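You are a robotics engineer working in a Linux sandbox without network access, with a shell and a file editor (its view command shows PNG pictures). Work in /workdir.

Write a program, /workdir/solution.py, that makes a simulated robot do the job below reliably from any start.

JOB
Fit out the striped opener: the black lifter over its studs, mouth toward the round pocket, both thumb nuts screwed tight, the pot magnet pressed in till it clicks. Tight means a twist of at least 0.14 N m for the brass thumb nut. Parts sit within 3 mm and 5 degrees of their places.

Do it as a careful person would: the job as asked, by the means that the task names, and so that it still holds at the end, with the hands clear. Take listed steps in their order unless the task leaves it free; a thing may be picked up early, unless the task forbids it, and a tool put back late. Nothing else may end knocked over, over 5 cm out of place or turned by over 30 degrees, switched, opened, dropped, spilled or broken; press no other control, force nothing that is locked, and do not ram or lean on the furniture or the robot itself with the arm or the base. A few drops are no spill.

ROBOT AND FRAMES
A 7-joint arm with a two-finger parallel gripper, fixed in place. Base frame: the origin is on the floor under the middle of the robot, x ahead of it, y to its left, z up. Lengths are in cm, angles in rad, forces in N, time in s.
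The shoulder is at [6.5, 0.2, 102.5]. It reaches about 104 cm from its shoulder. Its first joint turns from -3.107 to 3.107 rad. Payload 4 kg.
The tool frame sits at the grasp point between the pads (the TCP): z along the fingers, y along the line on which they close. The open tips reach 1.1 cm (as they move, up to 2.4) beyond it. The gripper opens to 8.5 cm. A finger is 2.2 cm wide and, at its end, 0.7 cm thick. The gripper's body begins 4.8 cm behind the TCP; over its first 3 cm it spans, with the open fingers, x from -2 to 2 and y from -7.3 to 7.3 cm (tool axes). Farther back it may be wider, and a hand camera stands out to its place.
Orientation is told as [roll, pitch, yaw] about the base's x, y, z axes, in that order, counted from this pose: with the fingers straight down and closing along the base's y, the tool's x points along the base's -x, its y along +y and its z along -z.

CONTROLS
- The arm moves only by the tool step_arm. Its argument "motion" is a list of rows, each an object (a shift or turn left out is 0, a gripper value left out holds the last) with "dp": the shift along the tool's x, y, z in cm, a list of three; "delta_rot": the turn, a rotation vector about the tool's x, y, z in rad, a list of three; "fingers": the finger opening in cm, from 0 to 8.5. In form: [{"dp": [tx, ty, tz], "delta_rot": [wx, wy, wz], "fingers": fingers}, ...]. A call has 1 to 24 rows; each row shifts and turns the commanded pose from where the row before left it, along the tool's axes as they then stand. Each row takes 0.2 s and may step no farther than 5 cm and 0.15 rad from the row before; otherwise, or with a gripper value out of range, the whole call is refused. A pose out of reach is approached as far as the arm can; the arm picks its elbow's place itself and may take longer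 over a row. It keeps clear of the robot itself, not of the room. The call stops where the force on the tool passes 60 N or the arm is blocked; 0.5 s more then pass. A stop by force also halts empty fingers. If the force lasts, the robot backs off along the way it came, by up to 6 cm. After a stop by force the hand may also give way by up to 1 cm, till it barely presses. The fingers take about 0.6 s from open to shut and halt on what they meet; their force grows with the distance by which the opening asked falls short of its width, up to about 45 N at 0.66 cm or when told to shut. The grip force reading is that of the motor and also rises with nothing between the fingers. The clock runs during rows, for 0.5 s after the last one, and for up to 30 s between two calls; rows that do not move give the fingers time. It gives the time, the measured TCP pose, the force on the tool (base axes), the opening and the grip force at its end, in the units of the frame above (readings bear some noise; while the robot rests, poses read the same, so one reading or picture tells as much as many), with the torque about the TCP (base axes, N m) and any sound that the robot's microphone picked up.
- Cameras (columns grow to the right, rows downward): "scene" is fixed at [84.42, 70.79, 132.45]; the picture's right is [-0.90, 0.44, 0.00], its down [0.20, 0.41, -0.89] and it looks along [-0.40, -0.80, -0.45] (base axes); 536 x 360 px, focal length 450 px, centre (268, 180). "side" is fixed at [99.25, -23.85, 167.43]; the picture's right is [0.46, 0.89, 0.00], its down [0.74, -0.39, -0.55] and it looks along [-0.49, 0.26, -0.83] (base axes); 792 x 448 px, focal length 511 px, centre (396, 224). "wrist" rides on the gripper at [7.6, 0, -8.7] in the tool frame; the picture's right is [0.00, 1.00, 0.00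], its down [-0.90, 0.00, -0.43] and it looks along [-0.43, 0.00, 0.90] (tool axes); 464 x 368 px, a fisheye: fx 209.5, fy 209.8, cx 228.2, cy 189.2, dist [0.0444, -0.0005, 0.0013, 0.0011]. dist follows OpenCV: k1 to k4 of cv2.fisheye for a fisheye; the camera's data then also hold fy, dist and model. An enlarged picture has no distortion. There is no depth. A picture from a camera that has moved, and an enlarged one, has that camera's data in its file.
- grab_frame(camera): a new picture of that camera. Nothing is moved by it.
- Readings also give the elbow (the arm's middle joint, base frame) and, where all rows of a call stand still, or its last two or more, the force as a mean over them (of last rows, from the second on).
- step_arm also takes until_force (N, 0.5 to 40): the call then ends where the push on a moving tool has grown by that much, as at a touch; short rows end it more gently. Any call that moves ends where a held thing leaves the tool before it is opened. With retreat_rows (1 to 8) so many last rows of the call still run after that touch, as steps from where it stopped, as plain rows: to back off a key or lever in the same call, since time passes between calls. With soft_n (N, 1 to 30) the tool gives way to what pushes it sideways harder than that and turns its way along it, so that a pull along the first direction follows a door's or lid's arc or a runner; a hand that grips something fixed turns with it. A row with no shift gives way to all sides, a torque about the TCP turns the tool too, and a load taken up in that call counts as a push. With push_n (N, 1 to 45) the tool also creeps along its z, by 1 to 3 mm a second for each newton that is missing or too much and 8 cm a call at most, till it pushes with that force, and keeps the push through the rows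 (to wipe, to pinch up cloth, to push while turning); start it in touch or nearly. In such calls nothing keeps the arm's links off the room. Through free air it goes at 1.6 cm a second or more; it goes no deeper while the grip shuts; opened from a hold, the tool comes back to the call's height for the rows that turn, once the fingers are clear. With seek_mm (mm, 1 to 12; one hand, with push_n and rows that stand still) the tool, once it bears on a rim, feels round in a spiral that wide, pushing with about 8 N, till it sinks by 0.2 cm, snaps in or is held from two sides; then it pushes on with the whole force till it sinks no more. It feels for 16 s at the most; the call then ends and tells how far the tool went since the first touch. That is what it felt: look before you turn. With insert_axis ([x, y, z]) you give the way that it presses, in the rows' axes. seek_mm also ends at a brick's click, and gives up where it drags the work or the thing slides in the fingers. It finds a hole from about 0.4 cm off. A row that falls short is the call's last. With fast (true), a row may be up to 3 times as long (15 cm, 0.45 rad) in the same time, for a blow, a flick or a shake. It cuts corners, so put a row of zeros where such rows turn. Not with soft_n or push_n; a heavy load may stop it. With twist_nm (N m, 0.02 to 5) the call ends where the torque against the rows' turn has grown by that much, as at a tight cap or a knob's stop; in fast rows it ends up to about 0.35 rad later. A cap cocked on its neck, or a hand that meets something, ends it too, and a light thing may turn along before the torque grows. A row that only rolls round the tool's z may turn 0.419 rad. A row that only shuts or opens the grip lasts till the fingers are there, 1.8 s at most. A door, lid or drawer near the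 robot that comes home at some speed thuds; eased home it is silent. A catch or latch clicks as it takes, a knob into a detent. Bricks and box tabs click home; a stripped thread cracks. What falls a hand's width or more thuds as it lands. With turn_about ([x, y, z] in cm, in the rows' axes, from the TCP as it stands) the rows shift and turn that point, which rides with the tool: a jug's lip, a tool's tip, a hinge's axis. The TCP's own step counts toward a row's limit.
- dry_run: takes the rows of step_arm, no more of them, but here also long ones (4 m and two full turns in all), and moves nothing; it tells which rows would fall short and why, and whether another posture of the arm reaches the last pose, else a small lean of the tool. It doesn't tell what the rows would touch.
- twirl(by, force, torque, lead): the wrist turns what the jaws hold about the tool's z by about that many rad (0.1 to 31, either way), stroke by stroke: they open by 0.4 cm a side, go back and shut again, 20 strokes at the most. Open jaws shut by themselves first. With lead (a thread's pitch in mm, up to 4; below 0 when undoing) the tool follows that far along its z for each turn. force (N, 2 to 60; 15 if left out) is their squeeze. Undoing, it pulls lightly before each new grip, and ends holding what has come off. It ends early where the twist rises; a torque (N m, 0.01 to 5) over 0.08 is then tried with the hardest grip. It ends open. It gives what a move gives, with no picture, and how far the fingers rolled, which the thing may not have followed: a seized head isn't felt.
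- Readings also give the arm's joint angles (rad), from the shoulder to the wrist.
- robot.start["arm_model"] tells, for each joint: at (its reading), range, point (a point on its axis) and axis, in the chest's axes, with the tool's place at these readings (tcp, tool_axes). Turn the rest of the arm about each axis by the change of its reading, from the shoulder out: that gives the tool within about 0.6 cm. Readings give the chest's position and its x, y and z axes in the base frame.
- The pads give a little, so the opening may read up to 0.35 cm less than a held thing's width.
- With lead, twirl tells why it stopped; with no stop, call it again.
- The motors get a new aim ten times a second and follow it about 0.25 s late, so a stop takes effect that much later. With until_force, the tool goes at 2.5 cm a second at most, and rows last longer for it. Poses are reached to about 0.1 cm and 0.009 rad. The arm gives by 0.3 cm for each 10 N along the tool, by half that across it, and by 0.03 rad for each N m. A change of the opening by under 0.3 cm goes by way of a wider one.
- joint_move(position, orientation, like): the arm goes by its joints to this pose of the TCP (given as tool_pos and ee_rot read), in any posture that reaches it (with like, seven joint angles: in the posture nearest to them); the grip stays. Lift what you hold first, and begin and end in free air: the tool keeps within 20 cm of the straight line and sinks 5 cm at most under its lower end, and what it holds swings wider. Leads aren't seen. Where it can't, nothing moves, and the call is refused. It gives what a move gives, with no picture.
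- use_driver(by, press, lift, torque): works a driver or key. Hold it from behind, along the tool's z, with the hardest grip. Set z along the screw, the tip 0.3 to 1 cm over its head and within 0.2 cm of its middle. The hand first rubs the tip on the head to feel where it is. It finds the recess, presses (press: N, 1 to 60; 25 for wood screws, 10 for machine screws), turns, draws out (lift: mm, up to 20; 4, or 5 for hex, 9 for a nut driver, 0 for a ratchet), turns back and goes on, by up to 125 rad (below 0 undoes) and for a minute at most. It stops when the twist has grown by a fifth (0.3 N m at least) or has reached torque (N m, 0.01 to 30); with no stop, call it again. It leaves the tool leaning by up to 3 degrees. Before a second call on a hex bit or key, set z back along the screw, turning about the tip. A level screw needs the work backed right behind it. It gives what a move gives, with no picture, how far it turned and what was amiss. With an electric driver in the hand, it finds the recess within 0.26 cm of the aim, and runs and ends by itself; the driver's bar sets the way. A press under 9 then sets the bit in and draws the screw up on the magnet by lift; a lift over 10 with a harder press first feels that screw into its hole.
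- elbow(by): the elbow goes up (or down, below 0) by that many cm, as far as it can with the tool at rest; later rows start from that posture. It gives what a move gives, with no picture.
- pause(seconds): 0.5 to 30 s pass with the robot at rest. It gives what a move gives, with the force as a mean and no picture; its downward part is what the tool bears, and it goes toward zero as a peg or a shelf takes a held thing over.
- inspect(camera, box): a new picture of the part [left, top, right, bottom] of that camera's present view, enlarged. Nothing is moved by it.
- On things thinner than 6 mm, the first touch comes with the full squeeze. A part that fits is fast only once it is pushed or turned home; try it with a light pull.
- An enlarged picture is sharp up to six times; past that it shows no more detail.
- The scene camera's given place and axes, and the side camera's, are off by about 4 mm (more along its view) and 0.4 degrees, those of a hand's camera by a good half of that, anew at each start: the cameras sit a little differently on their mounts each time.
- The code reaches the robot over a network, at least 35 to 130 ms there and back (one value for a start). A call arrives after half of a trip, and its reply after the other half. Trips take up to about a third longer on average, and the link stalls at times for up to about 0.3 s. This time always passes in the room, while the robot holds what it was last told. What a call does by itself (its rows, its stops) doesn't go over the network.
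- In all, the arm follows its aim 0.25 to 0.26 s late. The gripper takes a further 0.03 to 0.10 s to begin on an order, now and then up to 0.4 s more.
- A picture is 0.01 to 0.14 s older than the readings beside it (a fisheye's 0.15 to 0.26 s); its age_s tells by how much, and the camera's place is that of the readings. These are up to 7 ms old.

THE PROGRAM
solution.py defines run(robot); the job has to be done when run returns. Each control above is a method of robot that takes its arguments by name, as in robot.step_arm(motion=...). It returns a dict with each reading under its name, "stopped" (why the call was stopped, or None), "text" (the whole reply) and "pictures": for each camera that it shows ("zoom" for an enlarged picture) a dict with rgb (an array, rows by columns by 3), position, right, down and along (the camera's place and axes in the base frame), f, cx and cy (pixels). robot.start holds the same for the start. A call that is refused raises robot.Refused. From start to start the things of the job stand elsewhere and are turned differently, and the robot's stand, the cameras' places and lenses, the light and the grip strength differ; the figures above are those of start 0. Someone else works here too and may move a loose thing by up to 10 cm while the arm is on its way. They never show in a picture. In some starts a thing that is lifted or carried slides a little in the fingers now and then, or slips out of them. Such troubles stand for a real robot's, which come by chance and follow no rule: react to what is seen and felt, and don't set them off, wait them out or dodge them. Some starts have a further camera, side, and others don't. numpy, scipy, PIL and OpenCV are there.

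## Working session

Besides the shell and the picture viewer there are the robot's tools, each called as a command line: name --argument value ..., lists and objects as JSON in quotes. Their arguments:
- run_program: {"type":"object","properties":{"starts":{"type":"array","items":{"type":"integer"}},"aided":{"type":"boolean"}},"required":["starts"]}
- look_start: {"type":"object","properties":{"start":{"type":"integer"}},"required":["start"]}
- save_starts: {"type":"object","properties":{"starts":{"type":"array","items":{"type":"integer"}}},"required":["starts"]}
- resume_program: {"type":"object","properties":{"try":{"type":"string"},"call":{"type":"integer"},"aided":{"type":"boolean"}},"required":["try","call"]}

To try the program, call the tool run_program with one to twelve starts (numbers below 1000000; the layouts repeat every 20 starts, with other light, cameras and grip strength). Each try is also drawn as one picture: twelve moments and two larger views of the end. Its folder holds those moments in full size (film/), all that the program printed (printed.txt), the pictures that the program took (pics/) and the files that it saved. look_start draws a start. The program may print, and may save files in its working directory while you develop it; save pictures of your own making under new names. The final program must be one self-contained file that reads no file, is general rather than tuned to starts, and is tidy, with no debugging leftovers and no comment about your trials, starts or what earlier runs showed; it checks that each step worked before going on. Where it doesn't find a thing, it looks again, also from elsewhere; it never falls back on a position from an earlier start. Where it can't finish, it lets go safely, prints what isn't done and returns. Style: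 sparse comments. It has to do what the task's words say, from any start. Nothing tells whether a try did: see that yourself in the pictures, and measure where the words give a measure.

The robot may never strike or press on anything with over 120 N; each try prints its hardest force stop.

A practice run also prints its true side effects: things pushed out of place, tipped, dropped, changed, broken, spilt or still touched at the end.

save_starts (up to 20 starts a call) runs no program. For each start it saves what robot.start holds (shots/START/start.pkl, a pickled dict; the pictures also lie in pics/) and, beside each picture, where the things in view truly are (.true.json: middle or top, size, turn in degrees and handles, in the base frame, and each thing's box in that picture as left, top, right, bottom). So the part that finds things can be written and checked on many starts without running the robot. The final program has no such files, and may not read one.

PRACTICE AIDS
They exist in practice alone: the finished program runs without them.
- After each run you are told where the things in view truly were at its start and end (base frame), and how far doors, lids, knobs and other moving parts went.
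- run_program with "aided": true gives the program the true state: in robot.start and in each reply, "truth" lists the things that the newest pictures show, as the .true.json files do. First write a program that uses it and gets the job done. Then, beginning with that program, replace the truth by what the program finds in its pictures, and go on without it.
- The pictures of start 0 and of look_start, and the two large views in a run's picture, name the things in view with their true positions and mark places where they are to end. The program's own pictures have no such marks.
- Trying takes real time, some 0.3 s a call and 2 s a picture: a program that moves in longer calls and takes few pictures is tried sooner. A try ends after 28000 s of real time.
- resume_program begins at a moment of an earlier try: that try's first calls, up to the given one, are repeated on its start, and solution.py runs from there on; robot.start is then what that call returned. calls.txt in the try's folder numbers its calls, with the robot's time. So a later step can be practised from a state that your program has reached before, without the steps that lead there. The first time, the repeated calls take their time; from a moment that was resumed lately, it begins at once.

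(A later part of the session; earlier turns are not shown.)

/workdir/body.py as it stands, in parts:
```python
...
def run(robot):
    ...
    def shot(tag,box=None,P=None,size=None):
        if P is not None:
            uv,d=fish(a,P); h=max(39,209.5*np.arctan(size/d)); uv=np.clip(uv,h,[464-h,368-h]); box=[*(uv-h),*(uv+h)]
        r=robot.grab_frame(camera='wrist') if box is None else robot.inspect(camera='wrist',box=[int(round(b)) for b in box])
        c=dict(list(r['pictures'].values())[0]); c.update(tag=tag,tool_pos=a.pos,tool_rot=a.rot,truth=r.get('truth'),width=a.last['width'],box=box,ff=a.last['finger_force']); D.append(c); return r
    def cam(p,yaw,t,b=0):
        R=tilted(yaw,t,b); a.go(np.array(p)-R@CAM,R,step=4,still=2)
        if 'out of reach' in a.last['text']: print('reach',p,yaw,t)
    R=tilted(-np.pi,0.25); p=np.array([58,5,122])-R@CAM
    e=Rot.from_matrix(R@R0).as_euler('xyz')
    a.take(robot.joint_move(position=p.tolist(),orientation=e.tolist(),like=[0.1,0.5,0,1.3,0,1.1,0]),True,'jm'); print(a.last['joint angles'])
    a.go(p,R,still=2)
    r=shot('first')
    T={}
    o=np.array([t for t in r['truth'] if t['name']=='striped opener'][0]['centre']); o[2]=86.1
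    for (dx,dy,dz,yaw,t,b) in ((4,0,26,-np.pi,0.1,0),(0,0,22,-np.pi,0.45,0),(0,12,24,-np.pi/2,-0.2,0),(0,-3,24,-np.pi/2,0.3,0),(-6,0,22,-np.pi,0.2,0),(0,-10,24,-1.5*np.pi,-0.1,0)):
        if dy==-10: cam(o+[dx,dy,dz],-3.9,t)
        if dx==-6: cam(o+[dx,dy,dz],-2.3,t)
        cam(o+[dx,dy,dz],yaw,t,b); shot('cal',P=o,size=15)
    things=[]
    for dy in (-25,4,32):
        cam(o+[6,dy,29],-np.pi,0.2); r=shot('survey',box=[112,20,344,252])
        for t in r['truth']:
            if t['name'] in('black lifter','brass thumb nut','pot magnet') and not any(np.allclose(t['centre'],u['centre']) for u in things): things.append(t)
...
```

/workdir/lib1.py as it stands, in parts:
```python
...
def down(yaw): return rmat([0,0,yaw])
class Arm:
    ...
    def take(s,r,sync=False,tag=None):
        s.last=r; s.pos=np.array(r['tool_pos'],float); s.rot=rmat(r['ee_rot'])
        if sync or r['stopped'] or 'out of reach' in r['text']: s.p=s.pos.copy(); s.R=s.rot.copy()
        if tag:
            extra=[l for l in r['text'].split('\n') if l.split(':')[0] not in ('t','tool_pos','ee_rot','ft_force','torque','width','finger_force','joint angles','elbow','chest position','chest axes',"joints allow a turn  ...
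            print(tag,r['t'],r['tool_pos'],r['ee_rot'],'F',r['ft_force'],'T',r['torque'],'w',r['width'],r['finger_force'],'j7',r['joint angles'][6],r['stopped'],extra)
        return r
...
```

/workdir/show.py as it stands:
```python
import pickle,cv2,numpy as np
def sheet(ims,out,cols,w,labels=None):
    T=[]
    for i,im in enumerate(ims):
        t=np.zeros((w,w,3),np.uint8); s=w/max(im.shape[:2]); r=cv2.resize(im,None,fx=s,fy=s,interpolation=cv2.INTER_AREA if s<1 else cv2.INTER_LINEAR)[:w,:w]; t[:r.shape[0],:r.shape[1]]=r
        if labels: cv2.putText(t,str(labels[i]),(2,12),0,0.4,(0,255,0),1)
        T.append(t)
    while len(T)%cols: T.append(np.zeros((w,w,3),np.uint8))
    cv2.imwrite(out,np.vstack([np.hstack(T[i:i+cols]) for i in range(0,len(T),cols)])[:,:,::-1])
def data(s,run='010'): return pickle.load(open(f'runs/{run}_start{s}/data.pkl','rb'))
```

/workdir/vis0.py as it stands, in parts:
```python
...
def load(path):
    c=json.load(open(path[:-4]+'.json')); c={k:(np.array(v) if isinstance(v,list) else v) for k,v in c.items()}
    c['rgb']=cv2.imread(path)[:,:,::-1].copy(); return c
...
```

View /workdir/pics/a.png

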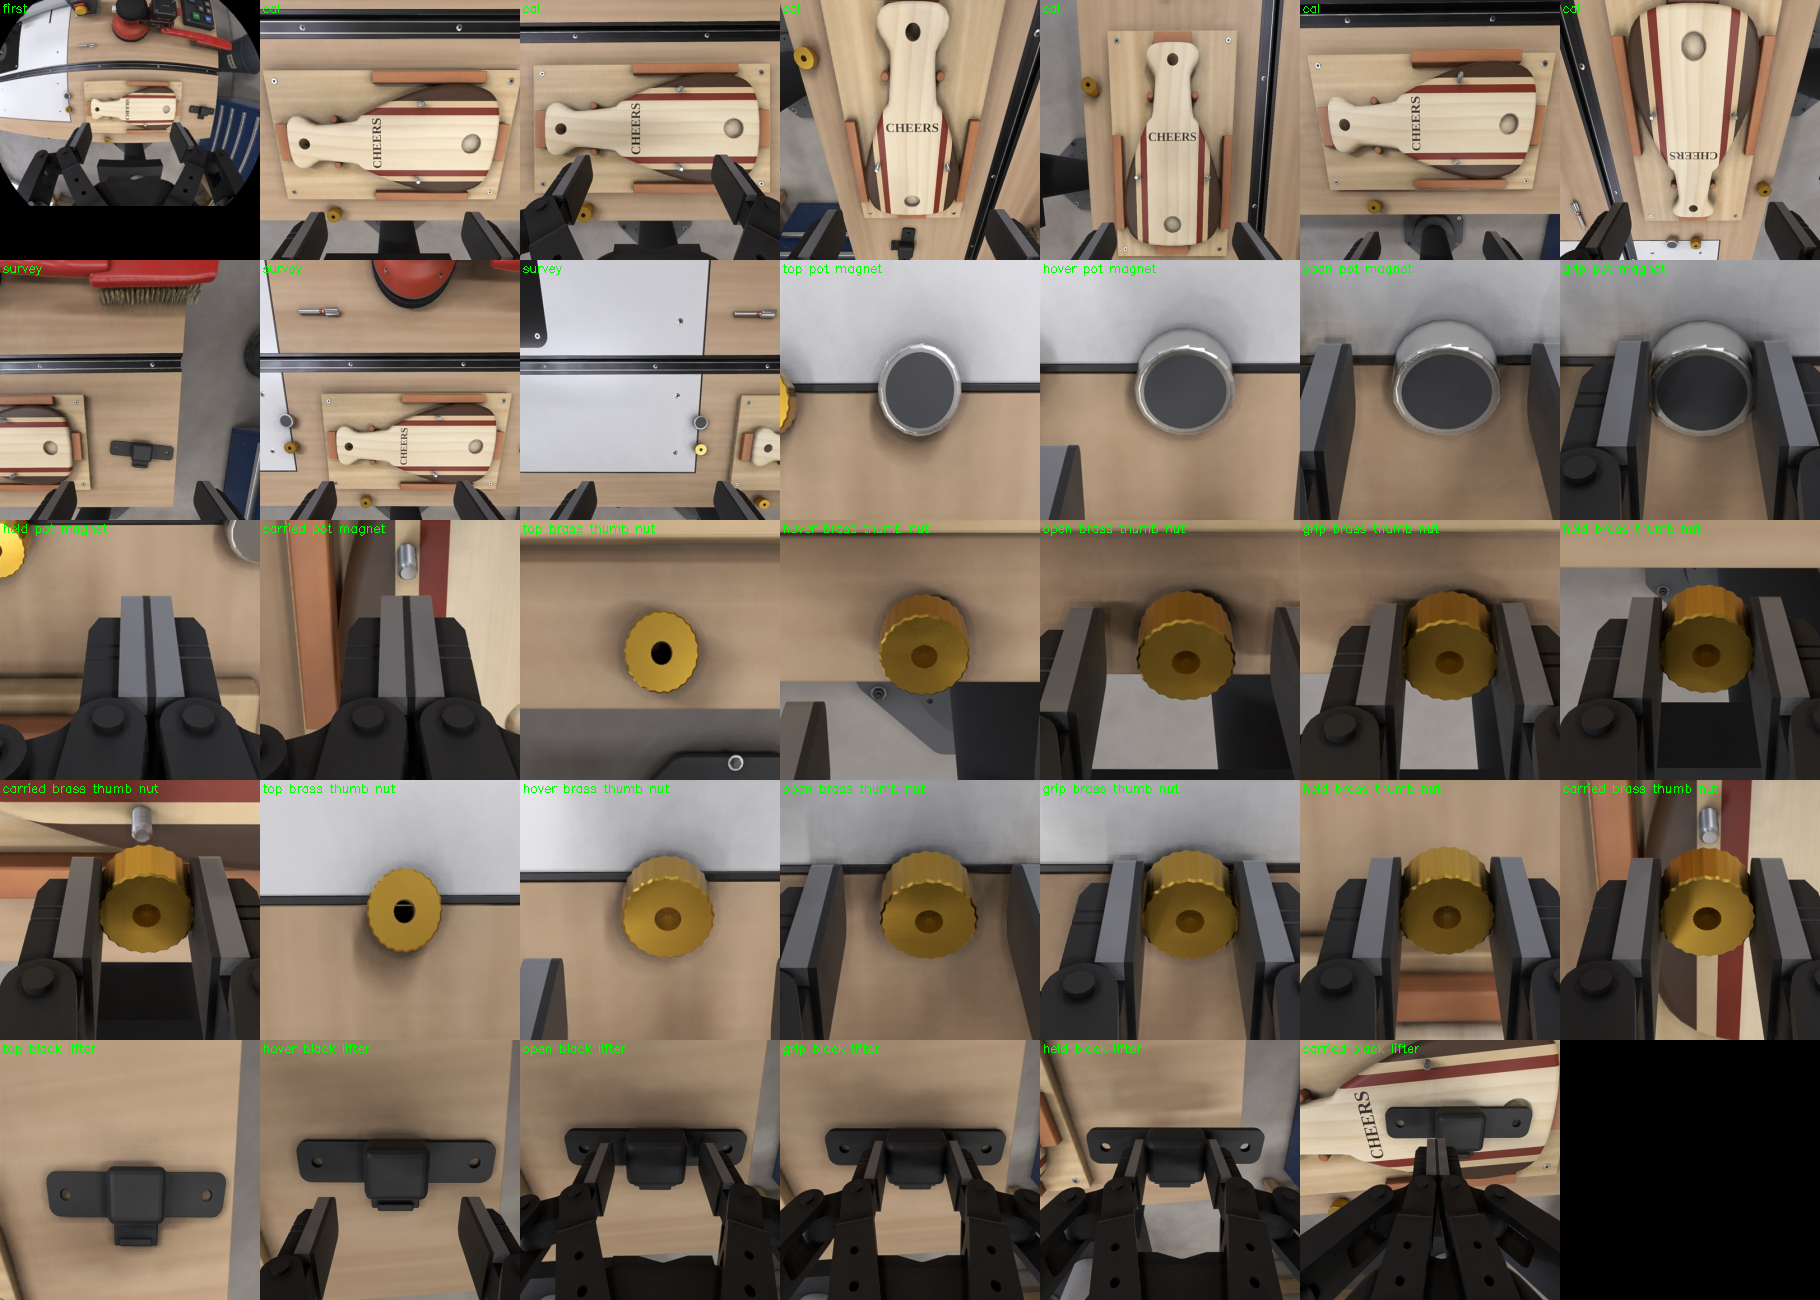

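```bash
cd /workdir; cat > p1_vision.py <<'EOF'
"""Fits out the striped opener: lifter over the studs, two thumb nuts, pot magnet."""
import cv2
import numpy as np
from scipy.ndimage import gaussian_filter1d, maximum_filter
from scipy.spatial.transform import Rotation

PI = np.pi
UP = np.array([0., 0., 1.])
TOOL_DOWN = np.diag([-1., 1., -1.])
CAMERA = np.array([7.6, 0., -8.7])

# Opener's frame: origin in the middle of its top face, x toward the pocket. Lengths in cm.
OUTLINE = np.array([(14, 0), (13.95, 2), (13.7, 3.6), (13, 5.3), (11.5, 6.7), (9.5, 7.25), (7.5, 7.3), (5, 7),
                    (2, 6.2), (-.3, 5.36), (-3.9, 3.7), (-4.7, 3), (-9.8, 2.4), (-10.8, 2.7), (-12.3, 3.45),
                    (-13.3, 3.2), (-13.9, 2.2), (-14, 0)])
OUTLINE = np.vstack([OUTLINE, OUTLINE[-2:0:-1] * [1, -1]])
STRIPES = (3.69, 4.54, 5.36)
STUDS = np.array([[3.5, 5., 0.], [3.5, -5., 0.]])
POCKET = np.array([10.5, 0., 0.])
HANG_HOLE = (-12., .75)
BENCH, JIG_BASE, STUD_HEIGHT = -3.1, -1.9, 1.4


def unit(v):
    return v / (np.linalg.norm(v, axis=-1, keepdims=True) + 1e-12)


def turn(vector):
    return Rotation.from_rotvec(vector).as_matrix()


def wrap(angle):
    return (angle + PI) % (2 * PI) - PI


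class Pose:
    def __init__(self, p, R=np.eye(3)):
        self.p, self.R = np.array(p, float), np.array(R, float)

    @staticmethod
    def level(p, yaw):
        return Pose(p, turn(UP * yaw))

    def out(self, points):
        return np.asarray(points) @ self.R.T + self.p

    def into(self, points):
        return (np.asarray(points) - self.p) @ self.R

    def __matmul__(self, other):
        return Pose(self.out(other.p), self.R @ other.R)

    def inverse(self):
        return Pose(-self.p @ self.R, self.R.T)

    @property
    def yaw(self):
        return np.arctan2(self.R[1, 0], self.R[0, 0])

    @property
    def tilt(self):
        return np.arccos(np.clip(self.R[2, 2], -1, 1))


class View:
    """A picture of the hand camera. mount holds the shift and turn of the camera from its given place."""

    def __init__(self, picture, tool, mount):
        self.data, self.tool, self.mount = picture, tool, mount
        self.rgb = cv2.GaussianBlur(np.asarray(picture['rgb'], np.float32), (0, 0), .7)

    @property
    def camera(self):
        d, R = self.data, self.tool.R
        axes = np.array([d['right'], d['down'], d['along']], float).T
        return Pose(d['position'] + R @ self.mount[:3], turn(R @ self.mount[3:]) @ axes)

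    def project(self, points):
        d, q = self.data, self.camera.into(points)
        if d.get('model') == 'fisheye':
            r = np.hypot(q[..., 0], q[..., 1]) + 1e-9
            angle = np.arctan2(r, q[..., 2])
            scale = angle * np.polyval([*d['dist'][::-1], 1], angle ** 2) / r
        else:
            scale = 1 / np.maximum(q[..., 2], 1e-3)
        return q[..., :2] * scale[..., None] * [d['f'], d.get('fy', d['f'])] + [d['cx'] - .5, d['cy'] - .5]

    def sample(self, points):
        """Colours at a two-dimensional array of points, and whether they lie in the picture."""
        uv = np.clip(self.project(points), -9, 9999).astype(np.float32)
        inside = np.all((uv >= 0) & (uv <= np.array(self.rgb.shape[1::-1]) - 1), -1)
        return cv2.remap(self.rgb, uv[..., 0], uv[..., 1], cv2.INTER_LINEAR, borderMode=cv2.BORDER_REPLICATE), inside


def grid(pose, xs, ys, z=0.):
    x, y = np.meshgrid(xs, ys, indexing='ij')
    return pose.out(np.stack([x, y, np.full_like(x, z)], -1))


def grey(rgb):
    return rgb @ np.float32([.3, .5, .2])


def correlate(image, template, mask):
    """Normalised correlation with a template that counts only where mask is set."""
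    mask = mask.astype(np.float32) / mask.sum()
    centred = template - (template * mask).sum()
    mean, square, product = (cv2.filter2D(a, -1, k.astype(np.float32), borderType=cv2.BORDER_REPLICATE)
                             for a, k in ((image, mask), (image * image, mask), (image, mask * centred)))
    return product / np.sqrt((np.maximum(square - mean ** 2, 0) + .01) * (mask * centred ** 2).sum())


def draw(polygons, yaw, pixel, reach):
    """Top view of (polygon, value) pairs, rows along x."""
    n = 2 * int(reach / pixel) + 1
    image = np.zeros((4 * n, 4 * n), np.float32)
    for polygon, value in polygons:
        xy = np.asarray(polygon, float) @ turn(UP * yaw)[:2, :2].T
        cv2.fillPoly(image, [np.int32(np.round(xy[:, ::-1] * 4 / pixel + 2 * n - .5))], value)
    return cv2.resize(image, (n, n), interpolation=cv2.INTER_AREA)


def box(x0, x1, y0, y1):
    return np.array([(x0, y0), (x1, y0), (x1, y1), (x0, y1)], float)


def disc(x, y, radius, n=24):
    a = np.arange(n) * 2 * PI / n
    return np.stack([x + radius * np.cos(a), y + radius * np.sin(a)], 1)


# An edge is a row of: point, tangent, direction toward its brighter side (zero where that isn't known).
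def line(a, b, n, bright=(0, 0, 0)):
    a, b = np.array(a, float), np.array(b, float)
    return np.hstack([np.linspace(a, b, n), np.tile(unit(b - a), (n, 1)), np.tile(bright, (n, 1))])


def circle(centre, radius, n, bright_outside=False):
    radial = np.c_[disc(0, 0, 1, n), np.zeros(n)]
    return np.hstack([centre + radius * radial, np.cross(UP, radial), radial * bright_outside])


def opener_edges(eye):
    edges = [circle([HANG_HOLE[0], 0, 0], HANG_HOLE[1], 60, True)]
    for side in (1, -1):
        for y, first, sign in zip(STRIPES, (-3, -1.3, .8), (-1, 1, -1)):
            edges.append(line([first, side * y, 0], [12, side * y, 0], 30, [0, side * sign, 0]))
    return np.vstack(edges)


def find_edges(view, model, pose, width, smooth=.025):
    """Model edges with the direction across them, and the offset and strength of the picture's edge there."""
    eye = view.camera.p
    edges = model(pose.into(eye))
    points, tangent, bright = pose.out(edges[:, :3]), edges[:, 3:6] @ pose.R.T, edges[:, 6:] @ pose.R.T
    across = unit(np.cross(tangent, points - eye))
    sign = np.sign(np.sum(across * bright, 1))
    step = max(width / 25, .008)
    offsets = np.arange(-int(width / step) - 6, int(width / step) + 7) * step
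    rgb, inside = view.sample(points[:, None] + offsets[:, None] * across[:, None])
    sigma = max(smooth / step, 1.)
    slope = gaussian_filter1d(rgb, sigma, axis=1, order=1) * sigma * 2.5
    level = gaussian_filter1d(grey(rgb), 4 * sigma, axis=1) + 25
    tint = slope - grey(slope)[..., None] * rgb / (grey(rgb)[..., None] + 5)
    free = np.sqrt(grey(slope) ** 2 + 2 * np.sum(tint ** 2, -1))
    strength = np.where(sign[:, None] == 0, free, sign[:, None] * grey(slope))
    peak = np.zeros(strength.shape, bool)
    peak[:, 5:-5] = (strength[:, 5:-5] >= strength[:, 4:-6]) & (strength[:, 5:-5] > strength[:, 6:-4])
    merit = np.where(peak, np.tanh(strength / level / .3) * np.exp(-.7 * (offsets / width) ** 2), 0)
    rows, best = np.arange(len(points)), np.clip(merit.argmax(1), 1, len(offsets) - 2)
    a, b, c = (strength[rows, best + k] for k in (-1, 0, 1))
    offset = offsets[best] + step * np.clip(.5 * (a - c) / np.minimum(a - 2 * b + c, -1e-6), -.5, .5)
    weight = np.tanh(np.maximum(b, 0) / level[rows, best] / .15) * (merit[rows, best] > 0)
    keep = inside.all(1)
    return points[keep], across[keep], offset[keep], weight[keep]


def fit(views, model, pose, spread, widths, calibrate=False, tolerance=.04):
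    """Pose that lays the model on the pictures' edges, and the share of its edges found there.

    spread: how far the pose may be from the given one, along and about the base axes.
    With calibrate, the camera's mount is corrected as well."""
    mount, moved = views[0].mount, np.zeros(6)
    prior = np.r_[1 / np.square(spread), 1 / np.square([.3] * 3 + [.006] * 3) if calibrate else [1e12] * 6]
    score = 0.
    for width in widths:
        rows, offsets, weights = [], [], []
        for view in views:
            points, across, offset, weight = find_edges(view, model, pose, width, max(.025, width / 8))
            lever = np.cross(points - view.camera.p, across)
            rows.append(np.hstack([across, np.cross(points - pose.p, across), -across @ view.tool.R, -lever @ view.tool.R]))
            offsets.append(offset)
            weights.append(weight)
        J, offset, weight = np.vstack(rows), np.concatenate(offsets), np.concatenate(weights)
        if len(offset) < 20:
            return pose, 0.
        change, drift = np.zeros(12), np.r_[moved, mount * calibrate]
        for scale in np.geomspace(width, max(width / 6, .02), 5):
            w = weight / (1 + ((offset - J @ change) / scale) ** 2) ** 2 / .05 ** 2
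            change = np.linalg.solve(J.T @ (J * w[:, None]) + np.diag(prior), J.T @ (w * offset) - prior * drift)
        pose = Pose(pose.p + change[:3], turn(change[3:6]) @ pose.R)
        moved += change[:6]
        if calibrate:
            mount += change[6:]
        score = np.mean(weight * np.exp(-.5 * ((offset - J @ change) / tolerance) ** 2))
    return pose, score


def spot_opener(view):
    """Rough pose of the opener from its pattern, over all turns and a range of heights."""
    eye, pixel = view.camera.p, .5
    pattern = [(box(-2.7, -1.6, -3.3, 3.3), -.3), (disc(HANG_HOLE[0], 0, HANG_HOLE[1]), -1)]
    for s in (1, -1):
        pattern += [(box(-4, 14, s * STRIPES[0], s * STRIPES[1]), -1), (box(-1, 14, s * STRIPES[2], s * 8), -1)]
    yaws = np.radians(np.arange(0, 360, 5))
    templates = [(cv2.GaussianBlur(draw(pattern, y, pixel, 15), (0, 0), .6), draw([(OUTLINE, 1)], y, pixel, 15) > .9)
                 for y in yaws]
    best = (-1, None)
    for drop in np.geomspace(24, 54, 15):
        span = np.arange(-.9 * drop - 8, .9 * drop + 8, pixel)
        points = grid(Pose(eye), span, span, -drop)
        image = cv2.GaussianBlur(np.log(grey(view.sample(points)[0]) + 20), (0, 0), .6)
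        for yaw, (template, mask) in zip(yaws, templates):
            match = correlate(image, template, mask)
            at = np.unravel_index(match.argmax(), match.shape)
            if match[at] > best[0]:
                best = (match[at], Pose.level(points[at], yaw))
    return best
EOF
cat > t1.py <<'EOF'
import time,sys
from p1_vision import *
from show import *
np.set_printoptions(precision=3,suppress=True,linewidth=200)
def views(D,tag,mount): return [View(d,Pose(d['tool_pos'],d['tool_rot']),mount) for d in D if d['tag'].startswith(tag)]
def calib(D,verbose=True):
    mount=np.zeros(6); t=time.time()
    v=views(D,'first',mount); s,o=spot_opener(v[0]); o0=o
    o,s1=fit(v,opener_edges,o,[1,1,2,1e-4,1e-4,.1],[.6,.6,.4,.3])
    V=views(D,'cal',mount)
    o,s2=fit(V,opener_edges,o,[1,1,2,1e-4,1e-4,.1],[.6,.5,.4,.3,.2,.1,.1],True)
    if verbose: print('%.2f %.2f %.2f'%(s,s1,s2),o0.p,o.p,np.degrees(o.yaw).round(2),mount,'%.1fs'%(time.time()-t))
    return mount,o,V
if __name__=='__main__':
  C={}
  for s in (0,1,3,7,9,11):
    D=data(s); mount,o,V=calib(D); C[s]=(mount,o.p,o.R)
    print('   per view',[(fit([v],opener_edges,o,[1,1,1e-4,1e-4,1e-4,.1],[.2,.1])[0].p-o.p)[:2].round(3).tolist() for v in V])
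    R=[]
    for v in V:
        P,N,off,w=find_edges(v,opener_edges,o,.1); L=o.into(P); Nl=N@o.R
        r=[np.median((off/np.where(abs(Nl[:,1])>.1,Nl[:,1],1)*np.sign(L[:,1]))[abs(abs(L[:,1])-y)<.01]) for y in STRIPES]
        m=L[:,0]<-10; r.append(np.median(off[m]*np.sign(np.sum(Nl[m]*(L[m]-[-12,0,0]),1)))); R.append(r)
    print('   edge bias',np.mean(R,0))
  pickle.dump(C,open('cal.pkl','wb'))
EOF
python3 t1.py
```

```text
0.90 0.42 0.61 [64.5  -1.87 86.08] [64.436 -1.699 86.081] -89.94 [ 0.223 -0.221  0.072  0.    -0.008 -0.005] 13.1s
   per view [[-0.004, -0.009], [-0.029, 0.002], [-0.003, -0.039], [0.001, 0.019], [0.104, -0.046], [-0.008, 0.084]]
   edge bias [-0.021  0.01  -0.019 -0.017]
0.92 0.41 0.59 [49.66  3.08 85.94] [49.484  3.283 86.106] -89.75 [ 0.117 -0.386 -0.096 -0.    -0.01  -0.002] 13.0s
   per view [[-0.015, 0.001], [-0.032, 0.012], [-0.011, -0.037], [0.004, -0.0], [0.101, 0.036], [-0.013, 0.197]]
   edge bias [-0.032  0.007 -0.031 -0.021]
0.90 0.40 0.59 [54.5   3.66 85.96] [54.567  3.408 85.821] -89.84 [ 0.164  0.054  0.073 -0.003  0.    -0.006] 11.6s
   per view [[-0.004, -0.015], [-0.006, -0.029], [-0.024, -0.14], [0.01, 0.063], [0.115, 0.016], [-0.007, 0.181]]
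   edge bias [-0.013  0.007 -0.022 -0.028]
0.89 0.45 0.60 [54.55 13.55 86.  ] [54.491 13.361 86.091] -89.92 [ 0.098  0.013 -0.239 -0.    -0.008 -0.004] 12.3s
   per view [[-0.007, -0.006], [-0.014, -0.003], [-0.018, -0.041], [0.012, 0.022], [0.139, 0.0], [-0.007, 0.149]]
   edge bias [-0.025  0.033 -0.035 -0.021]
0.88 0.37 0.61 [54.6   9.07 86.07] [54.499  8.457 85.959] -89.82 [-0.149  0.227 -0.18  -0.001 -0.002 -0.003] 15.2s
   per view [[-0.006, -0.016], [-0.002, 0.02], [-0.005, -0.122], [0.001, 0.04], [0.127, 0.031], [-0.003, 0.119]]
   edge bias [-0.012  0.01  -0.021 -0.033]
0.90 0.40 0.61 [59.5   8.64 86.04] [59.442  8.399 85.995] -89.76 [ 0.118  0.054 -0.181 -0.003 -0.003 -0.006] 12.3s
   per view [[0.002, -0.004], [-0.006, -0.013], [-0.01, -0.068], [0.009, 0.053], [0.159, 0.079], [-0.003, 0.053]]
   edge bias [ 0.005 -0.007 -0.022 -0.039]
```

```bash
cd /workdir; cat > t2.py <<'EOF'
from t1 import *
C=pickle.load(open('cal.pkl','rb'))
s=1; D=data(s); mount,p,R=C[s]; o=Pose(p,R)
V=views(D,'cal',mount); ims=[]
for v in V:
    print({k:v.data[k] for k in('f','cx','cy','box','age_s')}, v.tool.into(v.data['position']), (np.array([v.data['right'],v.data['down'],v.data['along']])@v.tool.R).ravel())
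    im=v.sample(grid(o,np.arange(-15,15,.033),np.arange(-8,8,.033)))[0].astype(np.uint8).transpose(1,0,2).copy()
    for y in STRIPES:
        for sg in (1,-1): im[int(round((8+sg*y)/.033)),::4]=(0,255,0)
    for c,r in (((-12,0),.75),((10.5,0),1.275),((3.5,5),.3),((3.5,-5),.3)):
        for q in disc(*c,r): im[int(round((8+q[1])/.033)),int(round((15+q[0])/.033))]=(0,255,0)
    ims.append(im)
cv2.imwrite('pics/a.png',np.vstack([np.hstack(ims[i:i+2]) for i in (0,2,4)])[:,:,::-1])
EOF
python3 t2.py
```

```text
{'f': 343.0, 'cx': 229.8, 'cy': 327.2, 'box': [np.float64(120.24503780508547), np.float64(39.809895932374246), np.float64(338.2129609860788), np.float64(257.7778191133676)], 'age_s': 0.2} [ 7.562  0.073 -8.752] [ 0.001  1.     0.001 -0.902  0.001 -0.431 -0.431 -0.001  0.902]
{'f': 303.8, 'cx': 226.5, 'cy': 231.1, 'box': [np.float64(105.23033995858555), np.float64(64.16947347823091), np.float64(356.33482749747463), np.float64(315.27396101712)], 'age_s': 0.193} [ 7.577  0.061 -8.739] [ 0.001  1.     0.001 -0.903  0.001 -0.43  -0.43  -0.     0.903]
{'f': 358.3, 'cx': 231.0, 'cy': 320.8, 'box': [np.float64(121.81842409864625), np.float64(46.074006051545624), np.float64(334.9096647574154), np.float64(259.16524671031476)], 'age_s': 0.209} [ 7.514 -0.027 -8.73 ] [ 0.     1.     0.    -0.903  0.001 -0.429 -0.429 -0.     0.903]
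{'f': 295.6, 'cx': 231.1, 'cy': 352.9, 'box': [np.float64(112.47794754438134), np.float64(18.265879448510972), np.float64(345.48108692949756), np.float64(251.26901883362717)], 'age_s': 0.191} [ 7.528 -0.006 -8.759] [ 0.     1.    -0.001 -0.903 -0.    -0.43  -0.43   0.001  0.903]
{'f': 260.6, 'cx': 227.4, 'cy': 374.2, 'box': [np.float64(108.1504635829769), np.float64(0.0), np.float64(351.5069795513534), np.float64(243.35651596837653)], 'age_s': 0.187} [ 7.547  0.066 -8.742] [ 0.     1.     0.001 -0.903  0.001 -0.43  -0.43  -0.001  0.903]
{'f': 342.6, 'cx': 236.2, 'cy': 309.8, 'box': [np.float64(116.10575093926923), np.float64(46.00827695129519), np.float64(336.6485117290353), np.float64(266.55103774106124)], 'age_s': 0.182} [ 7.628  0.023 -8.783] [-0.     1.     0.    -0.902 -0.    -0.431 -0.431 -0.     0.902]
```

View /workdir/pics/a.png

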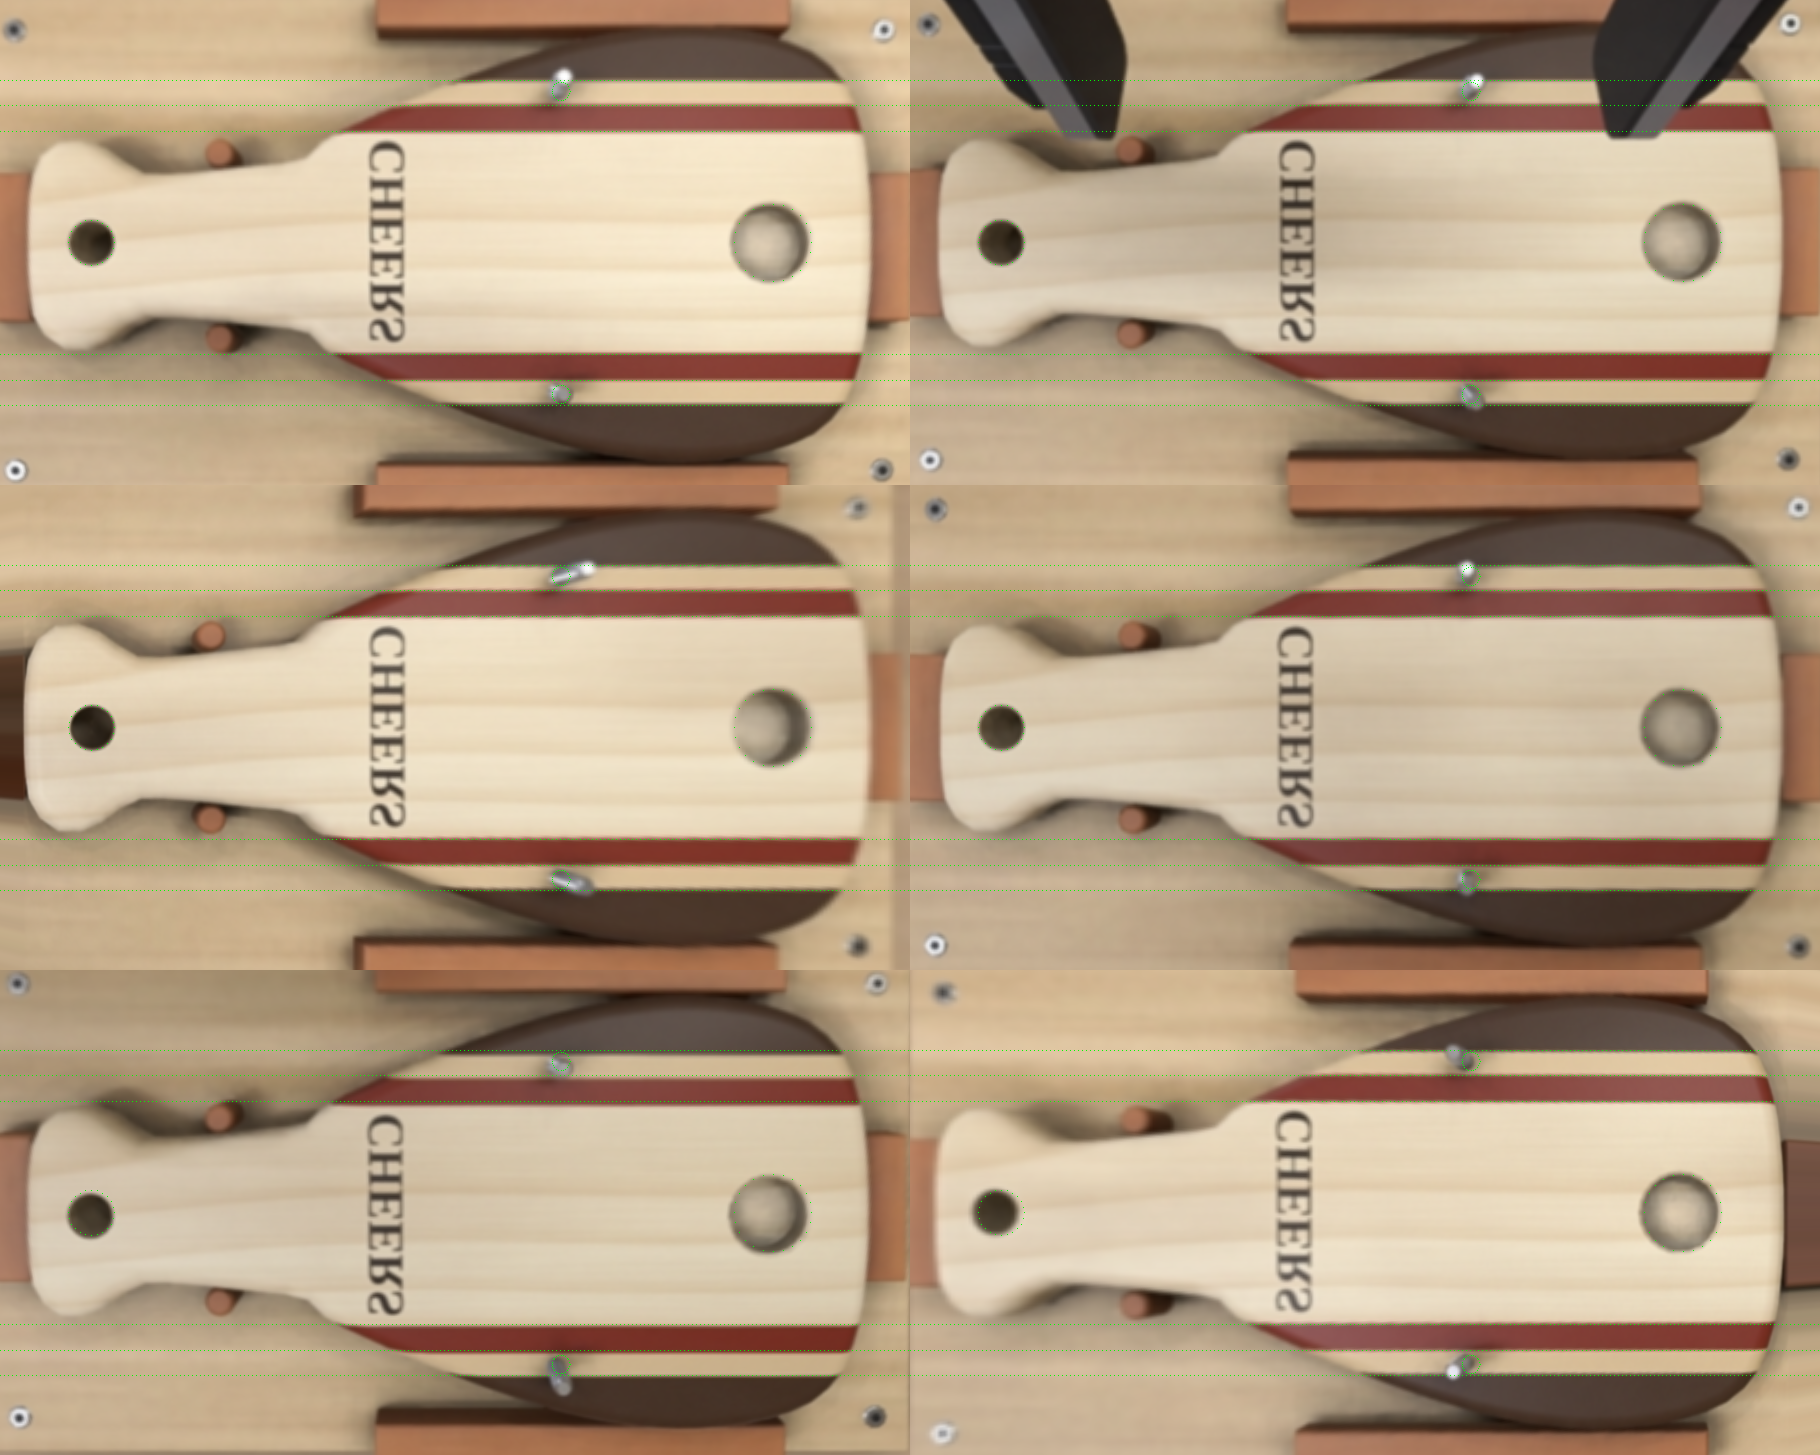

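```bash
cd /workdir; cp body.py body_collect.py; python3 - <<'EOF'
s=open('body_collect.py').read()
i=s.index("    for (dx,dy,dz,yaw,t,b)")
s=s[:i]+'''
    cam(o+[-6,0,22],-2.3,0.2); cam(o+[-6,0,22],-np.pi,0.2); shot('a0',P=o,size=15); 
    a.take(robot.pause(seconds=1.5)); shot('a1 later',P=o,size=15); shot('a2 box',box=[128,60,328,260]); shot('a3 raw')
    cam(o+[-6,0,22],-3.9,0.2); cam(o+[-6,0,22],-np.pi,0.2); a.take(robot.pause(seconds=1.5)); shot('a4 other side',P=o,size=15); 
    cam(o+[-6,8,22],-np.pi,0.2); cam(o+[-6,0,22],-np.pi,0.2); a.take(robot.pause(seconds=1.5)); shot('a5 from +y',P=o,size=15); 
    cam(o+[-6,-8,22],-np.pi,0.2); cam(o+[-6,0,22],-np.pi,0.2); a.take(robot.pause(seconds=1.5)); shot('a6 from -y',P=o,size=15); 
    cam(o+[-14,0,22],-np.pi,0.2); cam(o+[-6,0,22],-np.pi,0.2); a.take(robot.pause(seconds=1.5)); shot('a7 from -x',P=o,size=15); 
    cam(o+[2,0,22],-np.pi,0.2); cam(o+[-6,0,22],-np.pi,0.2); a.take(robot.pause(seconds=1.5)); shot('a8 from +x',P=o,size=15); 
    for dx in (-3,0,3,6,9):
        cam(o+[dx,0,22],-np.pi,0.2); a.take(robot.pause(seconds=1.5)); shot('a9 dx %d'%dx,P=o,size=15)
    for yaw in np.arange(-0.8,-5.6,-0.6):
        cam(o+[0,0,22]+down(yaw)@[5,0,0],yaw,0.1); a.take(robot.pause(seconds=1.5)); shot('ay %.1f'%yaw,P=o,size=15)
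    pickle.dump(D,open('data.pkl','wb'))
'''
s=s.replace(",True,'jm'); print(a.last['joint angles'])",",True)")
open('body.py','w').write(s)
EOF
cat lib1.py body.py > solution.py
```

```text
(no output)
```

run_program --starts '[1]' --aided true

```text
start 1: the program ran to its end; ended at 94 s after 69 calls; force stops 0; side effects: none; picture: runs/011_start1/film.png
truly, at the start (base frame, cm): black lifter middle [47.4, -23.1, 84.1], turned 174.0 degrees; brass thumb nut middle [48.9, 26.5, 83.8], turned 176.0 degrees; brass thumb nut middle [37.6, 12.9, 83.8], turned 139.0 degrees; pot magnet middle [53.8, 26.7, 83.6], turned -112.0 degrees; bit height handwheel middle [37.5, 44.0, 74.9], turned to -0.0 degrees (shut 0.0, open 360.0)
truly, at the end (base frame, cm): black lifter middle [47.4, -23.1, 84.1], turned 174.0 degrees; brass thumb nut middle [48.9, 26.5, 83.8], turned 176.0 degrees; brass thumb nut middle [37.6, 12.9, 83.8], turned 139.0 degrees; pot magnet middle [53.8, 26.7, 83.6], turned -112.0 degrees; striped opener middle [49.5, 3.5, 85.9], turned -90.0 degrees; sander switch middle [76.8, 8.7, 94.3], slid to 0.0 (shut 0.0, open 1.4); straight bit middle [70.8, 19.3, 83.4], turned -6.0 degrees; orbital sander middle [77.5, 0.7, 90.3], turned -90.0 degrees; battery pack middle [77.5, -3.9, 93.5], turned -90.0 degrees; battery latch middle [77.5, -7.7, 92.1], turned to 0.0 degrees (shut 0.0, open 60.0); sander pad middle [77.5, 4.5, 83.7], turned to -0.0 degrees (shut 0.0, open 360.0); router switch middle [82.0, 20.0, 88.7], turned to -0.0 degrees (shut 0.0, open 30.0); hand brush middle [73.2, -18.0, 86.9], turned -90.0 degrees; home key middle [82.2, -17.9, 87.1], slid to -0.0 (shut 0.0, open 0.3); usb lead middle [92.9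, -2.7, 95.9]; charger lead middle [93.4, -1.1, 97.2]
truly, parts that move: bit height handwheel turns from 0 (shut) to 360 (open) degrees: -0 at the start, -0 to -0 on the way, -0 at the end; sander switch slides from 0 (shut) to 14 (open) mm: 0 at the start, 0 to 0 on the way, 0 at the end; battery latch turns from 0 (shut) to 60 (open) degrees: 0 at the start, 0 to 0 on the way, 0 at the end; sander pad turns from 0 (shut) to 360 (open) degrees: -0 at the start, -0 to -0 on the way, -0 at the end; router switch turns from 0 (shut) to 30 (open) degrees: -0 at the start, -0 to -0 on the way, -0 at the end; home key slides from 0 (shut) to 3 (open) mm: -0 at the start, -0 to -0 on the way, -0 at the end; bit change key slides from 0 (shut) to 3 (open) mm: -0 at the start, -0 to -0 on the way, -0 at the end
```

```bash
cd /workdir; cat > t3.py <<'EOF'
from t1 import *
D=data(1,'011'); mount=np.zeros(6); o=Pose.level([49.5,3.5,86.1],-PI/2)
V=views(D,'a',mount)
for v in V:
    q,s=fit([v],opener_edges,o,[1,1,1,1e-4,1e-4,.1],[.6,.5,.3,.2,.1,.1])
    print(v.data['tag'].ljust(15),q.p-o.p,np.degrees(q.yaw).round(2),round(s,2),v.data['position']-v.tool.out([7.58,0,-8.75]))
o,s=fit(V,opener_edges,o,[1,1,2,1e-4,1e-4,.1],[.6,.5,.4,.3,.2,.1,.1],True); print(o.p,s,mount)
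for v in V:
    q,s=fit([v],opener_edges,o,[1,1,1,1e-4,1e-4,.1],[.3,.2,.1,.1])
    print(v.data['tag'].ljust(15),q.p-o.p,np.degrees(q.yaw).round(2),round(s,2))
EOF
python3 t3.py
```

```text
a0              [ 0.282 -0.47  -0.264] -89.86 0.8 [ 0.    -0.065 -0.037]
a1 later        [ 0.289 -0.455 -0.278] -89.87 0.8 [-0.02  -0.055 -0.025]
a2 box          [ 0.275 -0.489 -0.208] -89.84 0.83 [-0.02  -0.055 -0.025]
a3 raw          [ 0.294 -0.466 -0.271] -89.87 0.64 [-0.02  -0.055 -0.025]
a4 other side   [ 0.275 -0.466 -0.227] -89.87 0.8 [-0.02  -0.064  0.013]
a5 from +y      [ 0.28  -0.453 -0.219] -89.9 0.82 [-0.02  -0.054  0.013]
a6 from -y      [ 0.284 -0.445 -0.258] -89.87 0.8 [-0.02  -0.064 -0.007]
a7 from -x      [ 0.287 -0.457 -0.262] -89.89 0.82 [ 0.02  -0.064 -0.007]
a8 from +x      [ 0.266 -0.466 -0.236] -89.91 0.83 [-0.01  -0.044 -0.027]
a9 dx -3        [ 0.212 -0.464 -0.256] -89.9 0.8 [ 0.    -0.054 -0.037]
a9 dx 0         [ 0.173 -0.526 -0.24 ] -89.88 0.75 [ 0.03  -0.054 -0.017]
a9 dx 3         [ 0.111 -0.456 -0.304] -89.84 0.81 [ 0.01  -0.044 -0.007]
a9 dx 6         [ 0.051 -0.479 -0.318] -89.86 0.73 [ 0.02  -0.064  0.013]
a9 dx 9         [-0.013 -0.481 -0.347] -89.84 0.73 [ 0.    -0.084  0.003]
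ay -0.8         [ 0.208  0.23  -0.32 ] -89.87 0.84 [ 0.007 -0.055 -0.013]
ay -1.4         [ 0.368  0.044 -0.306] -89.87 0.8 [-0.021 -0.061 -0.01 ]
ay -2.0         [ 0.37  -0.163 -0.323] -89.84 0.81 [-0.009 -0.081 -0.026]
ay -2.6         [ 0.249 -0.357 -0.331] -89.84 0.83 [-0.018 -0.061 -0.026]
ay -3.2         [ 0.071 -0.486 -0.326] -89.85 0.8 [ 0.007 -0.086 -0.019]
ay -3.8         [-0.158 -0.439 -0.306] -89.86 0.74 [ 0.01  -0.032 -0.029]
ay -4.4         [-0.356 -0.31  -0.293] -89.84 0.8 [-0.031 -0.045  0.011]
ay -5.0         [-0.411 -0.081 -0.305] -89.87 0.8 [-0.021 -0.041  0.004]
[49.482  3.306 87.022] 0.6306382616804224 [ 0.018 -0.474 -1.062 -0.005 -0.002  0.002]
a0              [ 0.057  0.051 -0.138] -89.95 0.8
a1 later        [ 0.065  0.067 -0.151] -89.96 0.8
a2 box          [ 0.054  0.05  -0.109] -89.96 0.83
a3 raw          [ 0.064  0.043 -0.129] -89.95 0.62
a4 other side   [ 0.05  0.06 -0.1 ] -89.96 0.8
a5 from +y      [ 0.054  0.071 -0.091] -89.99 0.82
a6 from -y      [ 0.059  0.079 -0.131] -89.96 0.79
a7 from -x      [ 0.062  0.067 -0.134] -89.99 0.81
a8 from +x      [ 0.041  0.059 -0.108] -90.01 0.83
a9 dx -3        [-0.013  0.067 -0.118] -90.03 0.79
a9 dx 0         [-0.047  0.017 -0.104] -90.01 0.75
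a9 dx 3         [-0.109  0.088 -0.152] -90.04 0.8
a9 dx 6         [-0.162  0.071 -0.155] -90.08 0.73
a9 dx 9         [-0.222  0.078 -0.18 ] -90.09 0.72
ay -0.8         [ 0.03   0.067 -0.172] -90.0 0.84
ay -1.4         [ 0.025  0.042 -0.15 ] -89.99 0.8
ay -2.0         [-0.018  0.054 -0.163] -89.98 0.82
ay -2.6         [-0.043  0.072 -0.165] -90.01 0.83
ay -3.2         [-0.017  0.059 -0.148] -90.04 0.79
ay -3.8         [-0.011  0.099 -0.119] -90.02 0.73
ay -4.4         [-0.018  0.113 -0.135] -89.99 0.8
ay -5.0         [ 0.002  0.168 -0.18 ] -90.01 0.8
```

```bash
cd /workdir; cat > t4.py <<'EOF'
from t1 import *
import p1_vision as M
truth={0:(64.5,-1.5),1:(49.5,3.5),3:(54.5,3.5),7:(54.5,13.5),9:(54.5,8.5),11:(59.5,8.5)}
DD={s:data(s) for s in truth}
for k in (0.985,0.98,0.975,0.97,.965):
    M.STRIPES=tuple(k*np.array([3.67,4.55,5.34])); M.HANG_HOLE=(-12,.72)
    out=[];B=[]
    for s in truth:
        mount=np.zeros(6); V=views(DD[s],'cal',mount); o=Pose.level([*truth[s],86.1],-PI/2)
        o,sc=fit(V,opener_edges,o,[1,1,2,1e-4,1e-4,.1],[.6,.5,.4,.3,.2,.1,.1],True)
        pv=np.array([(fit([v],opener_edges,o,[1,1,1e-4,1e-4,1e-4,.1],[.2,.1])[0].p-o.p)[:2] for v in V])
        out.append([sc,*(o.p-[*truth[s],86.1]),*np.sqrt((pv**2).mean(0)),np.degrees(o.yaw)+90,*mount])
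        for v in V:
            P,N,off,w=find_edges(v,opener_edges,o,.1); L=o.into(P); Nl=N@o.R
            r=[np.median((off/np.where(abs(Nl[:,1])>.1,Nl[:,1],1)*np.sign(L[:,1]))[abs(abs(L[:,1])-y)<.01]) for y in M.STRIPES]
            m=L[:,0]<-10; r.append(np.median(off[m]*np.sign(np.sum(Nl[m]*(L[m]-[-12,0,0]),1)))); B.append(r)
    print(k,np.mean(out,0)[:7],np.mean(B,0))
    if k==.975: print(np.array(out))
EOF
python3 t4.py
```

```text
0.985 [ 0.826 -0.015 -0.306  0.051  0.009  0.027  0.081] [-0.005  0.004  0.003 -0.005]
0.98 [ 0.79  -0.016 -0.339  0.1    0.014  0.025  0.096] [ 0.002  0.013  0.014 -0.007]
0.975 [ 0.716 -0.015 -0.399  0.136  0.03   0.032  0.016] [ 0.005  0.017  0.017 -0.011]
[[ 0.733 -0.065 -0.456  0.132  0.035  0.033 -0.115 -0.059 -0.25   0.378 -0.002 -0.002 -0.002]
 [ 0.755 -0.023 -0.407  0.121  0.023  0.012 -0.092 -0.254 -0.387  0.146 -0.002  0.001  0.004]
 [ 0.671  0.058 -0.378  0.024  0.035  0.037  0.379 -0.068  0.038  0.288 -0.003  0.005 -0.009]
 [ 0.737 -0.008 -0.414  0.283  0.022  0.053 -0.019 -0.114 -0.048 -0.039 -0.003 -0.003 -0.003]
 [ 0.694 -0.    -0.348  0.108  0.038  0.009  0.001 -0.437  0.166  0.096 -0.004  0.005  0.   ]
 [ 0.702 -0.054 -0.392  0.146  0.026  0.045 -0.056 -0.165  0.052  0.098 -0.005  0.003 -0.   ]]
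0.97 [ 0.667 -0.013 -0.484  0.184  0.055  0.041  0.004] [ 0.002  0.007  0.009 -0.013]
0.965 [ 0.643 -0.012 -0.567  0.252  0.077  0.057  0.033] [ 0.01   0.015  0.005 -0.007]
```

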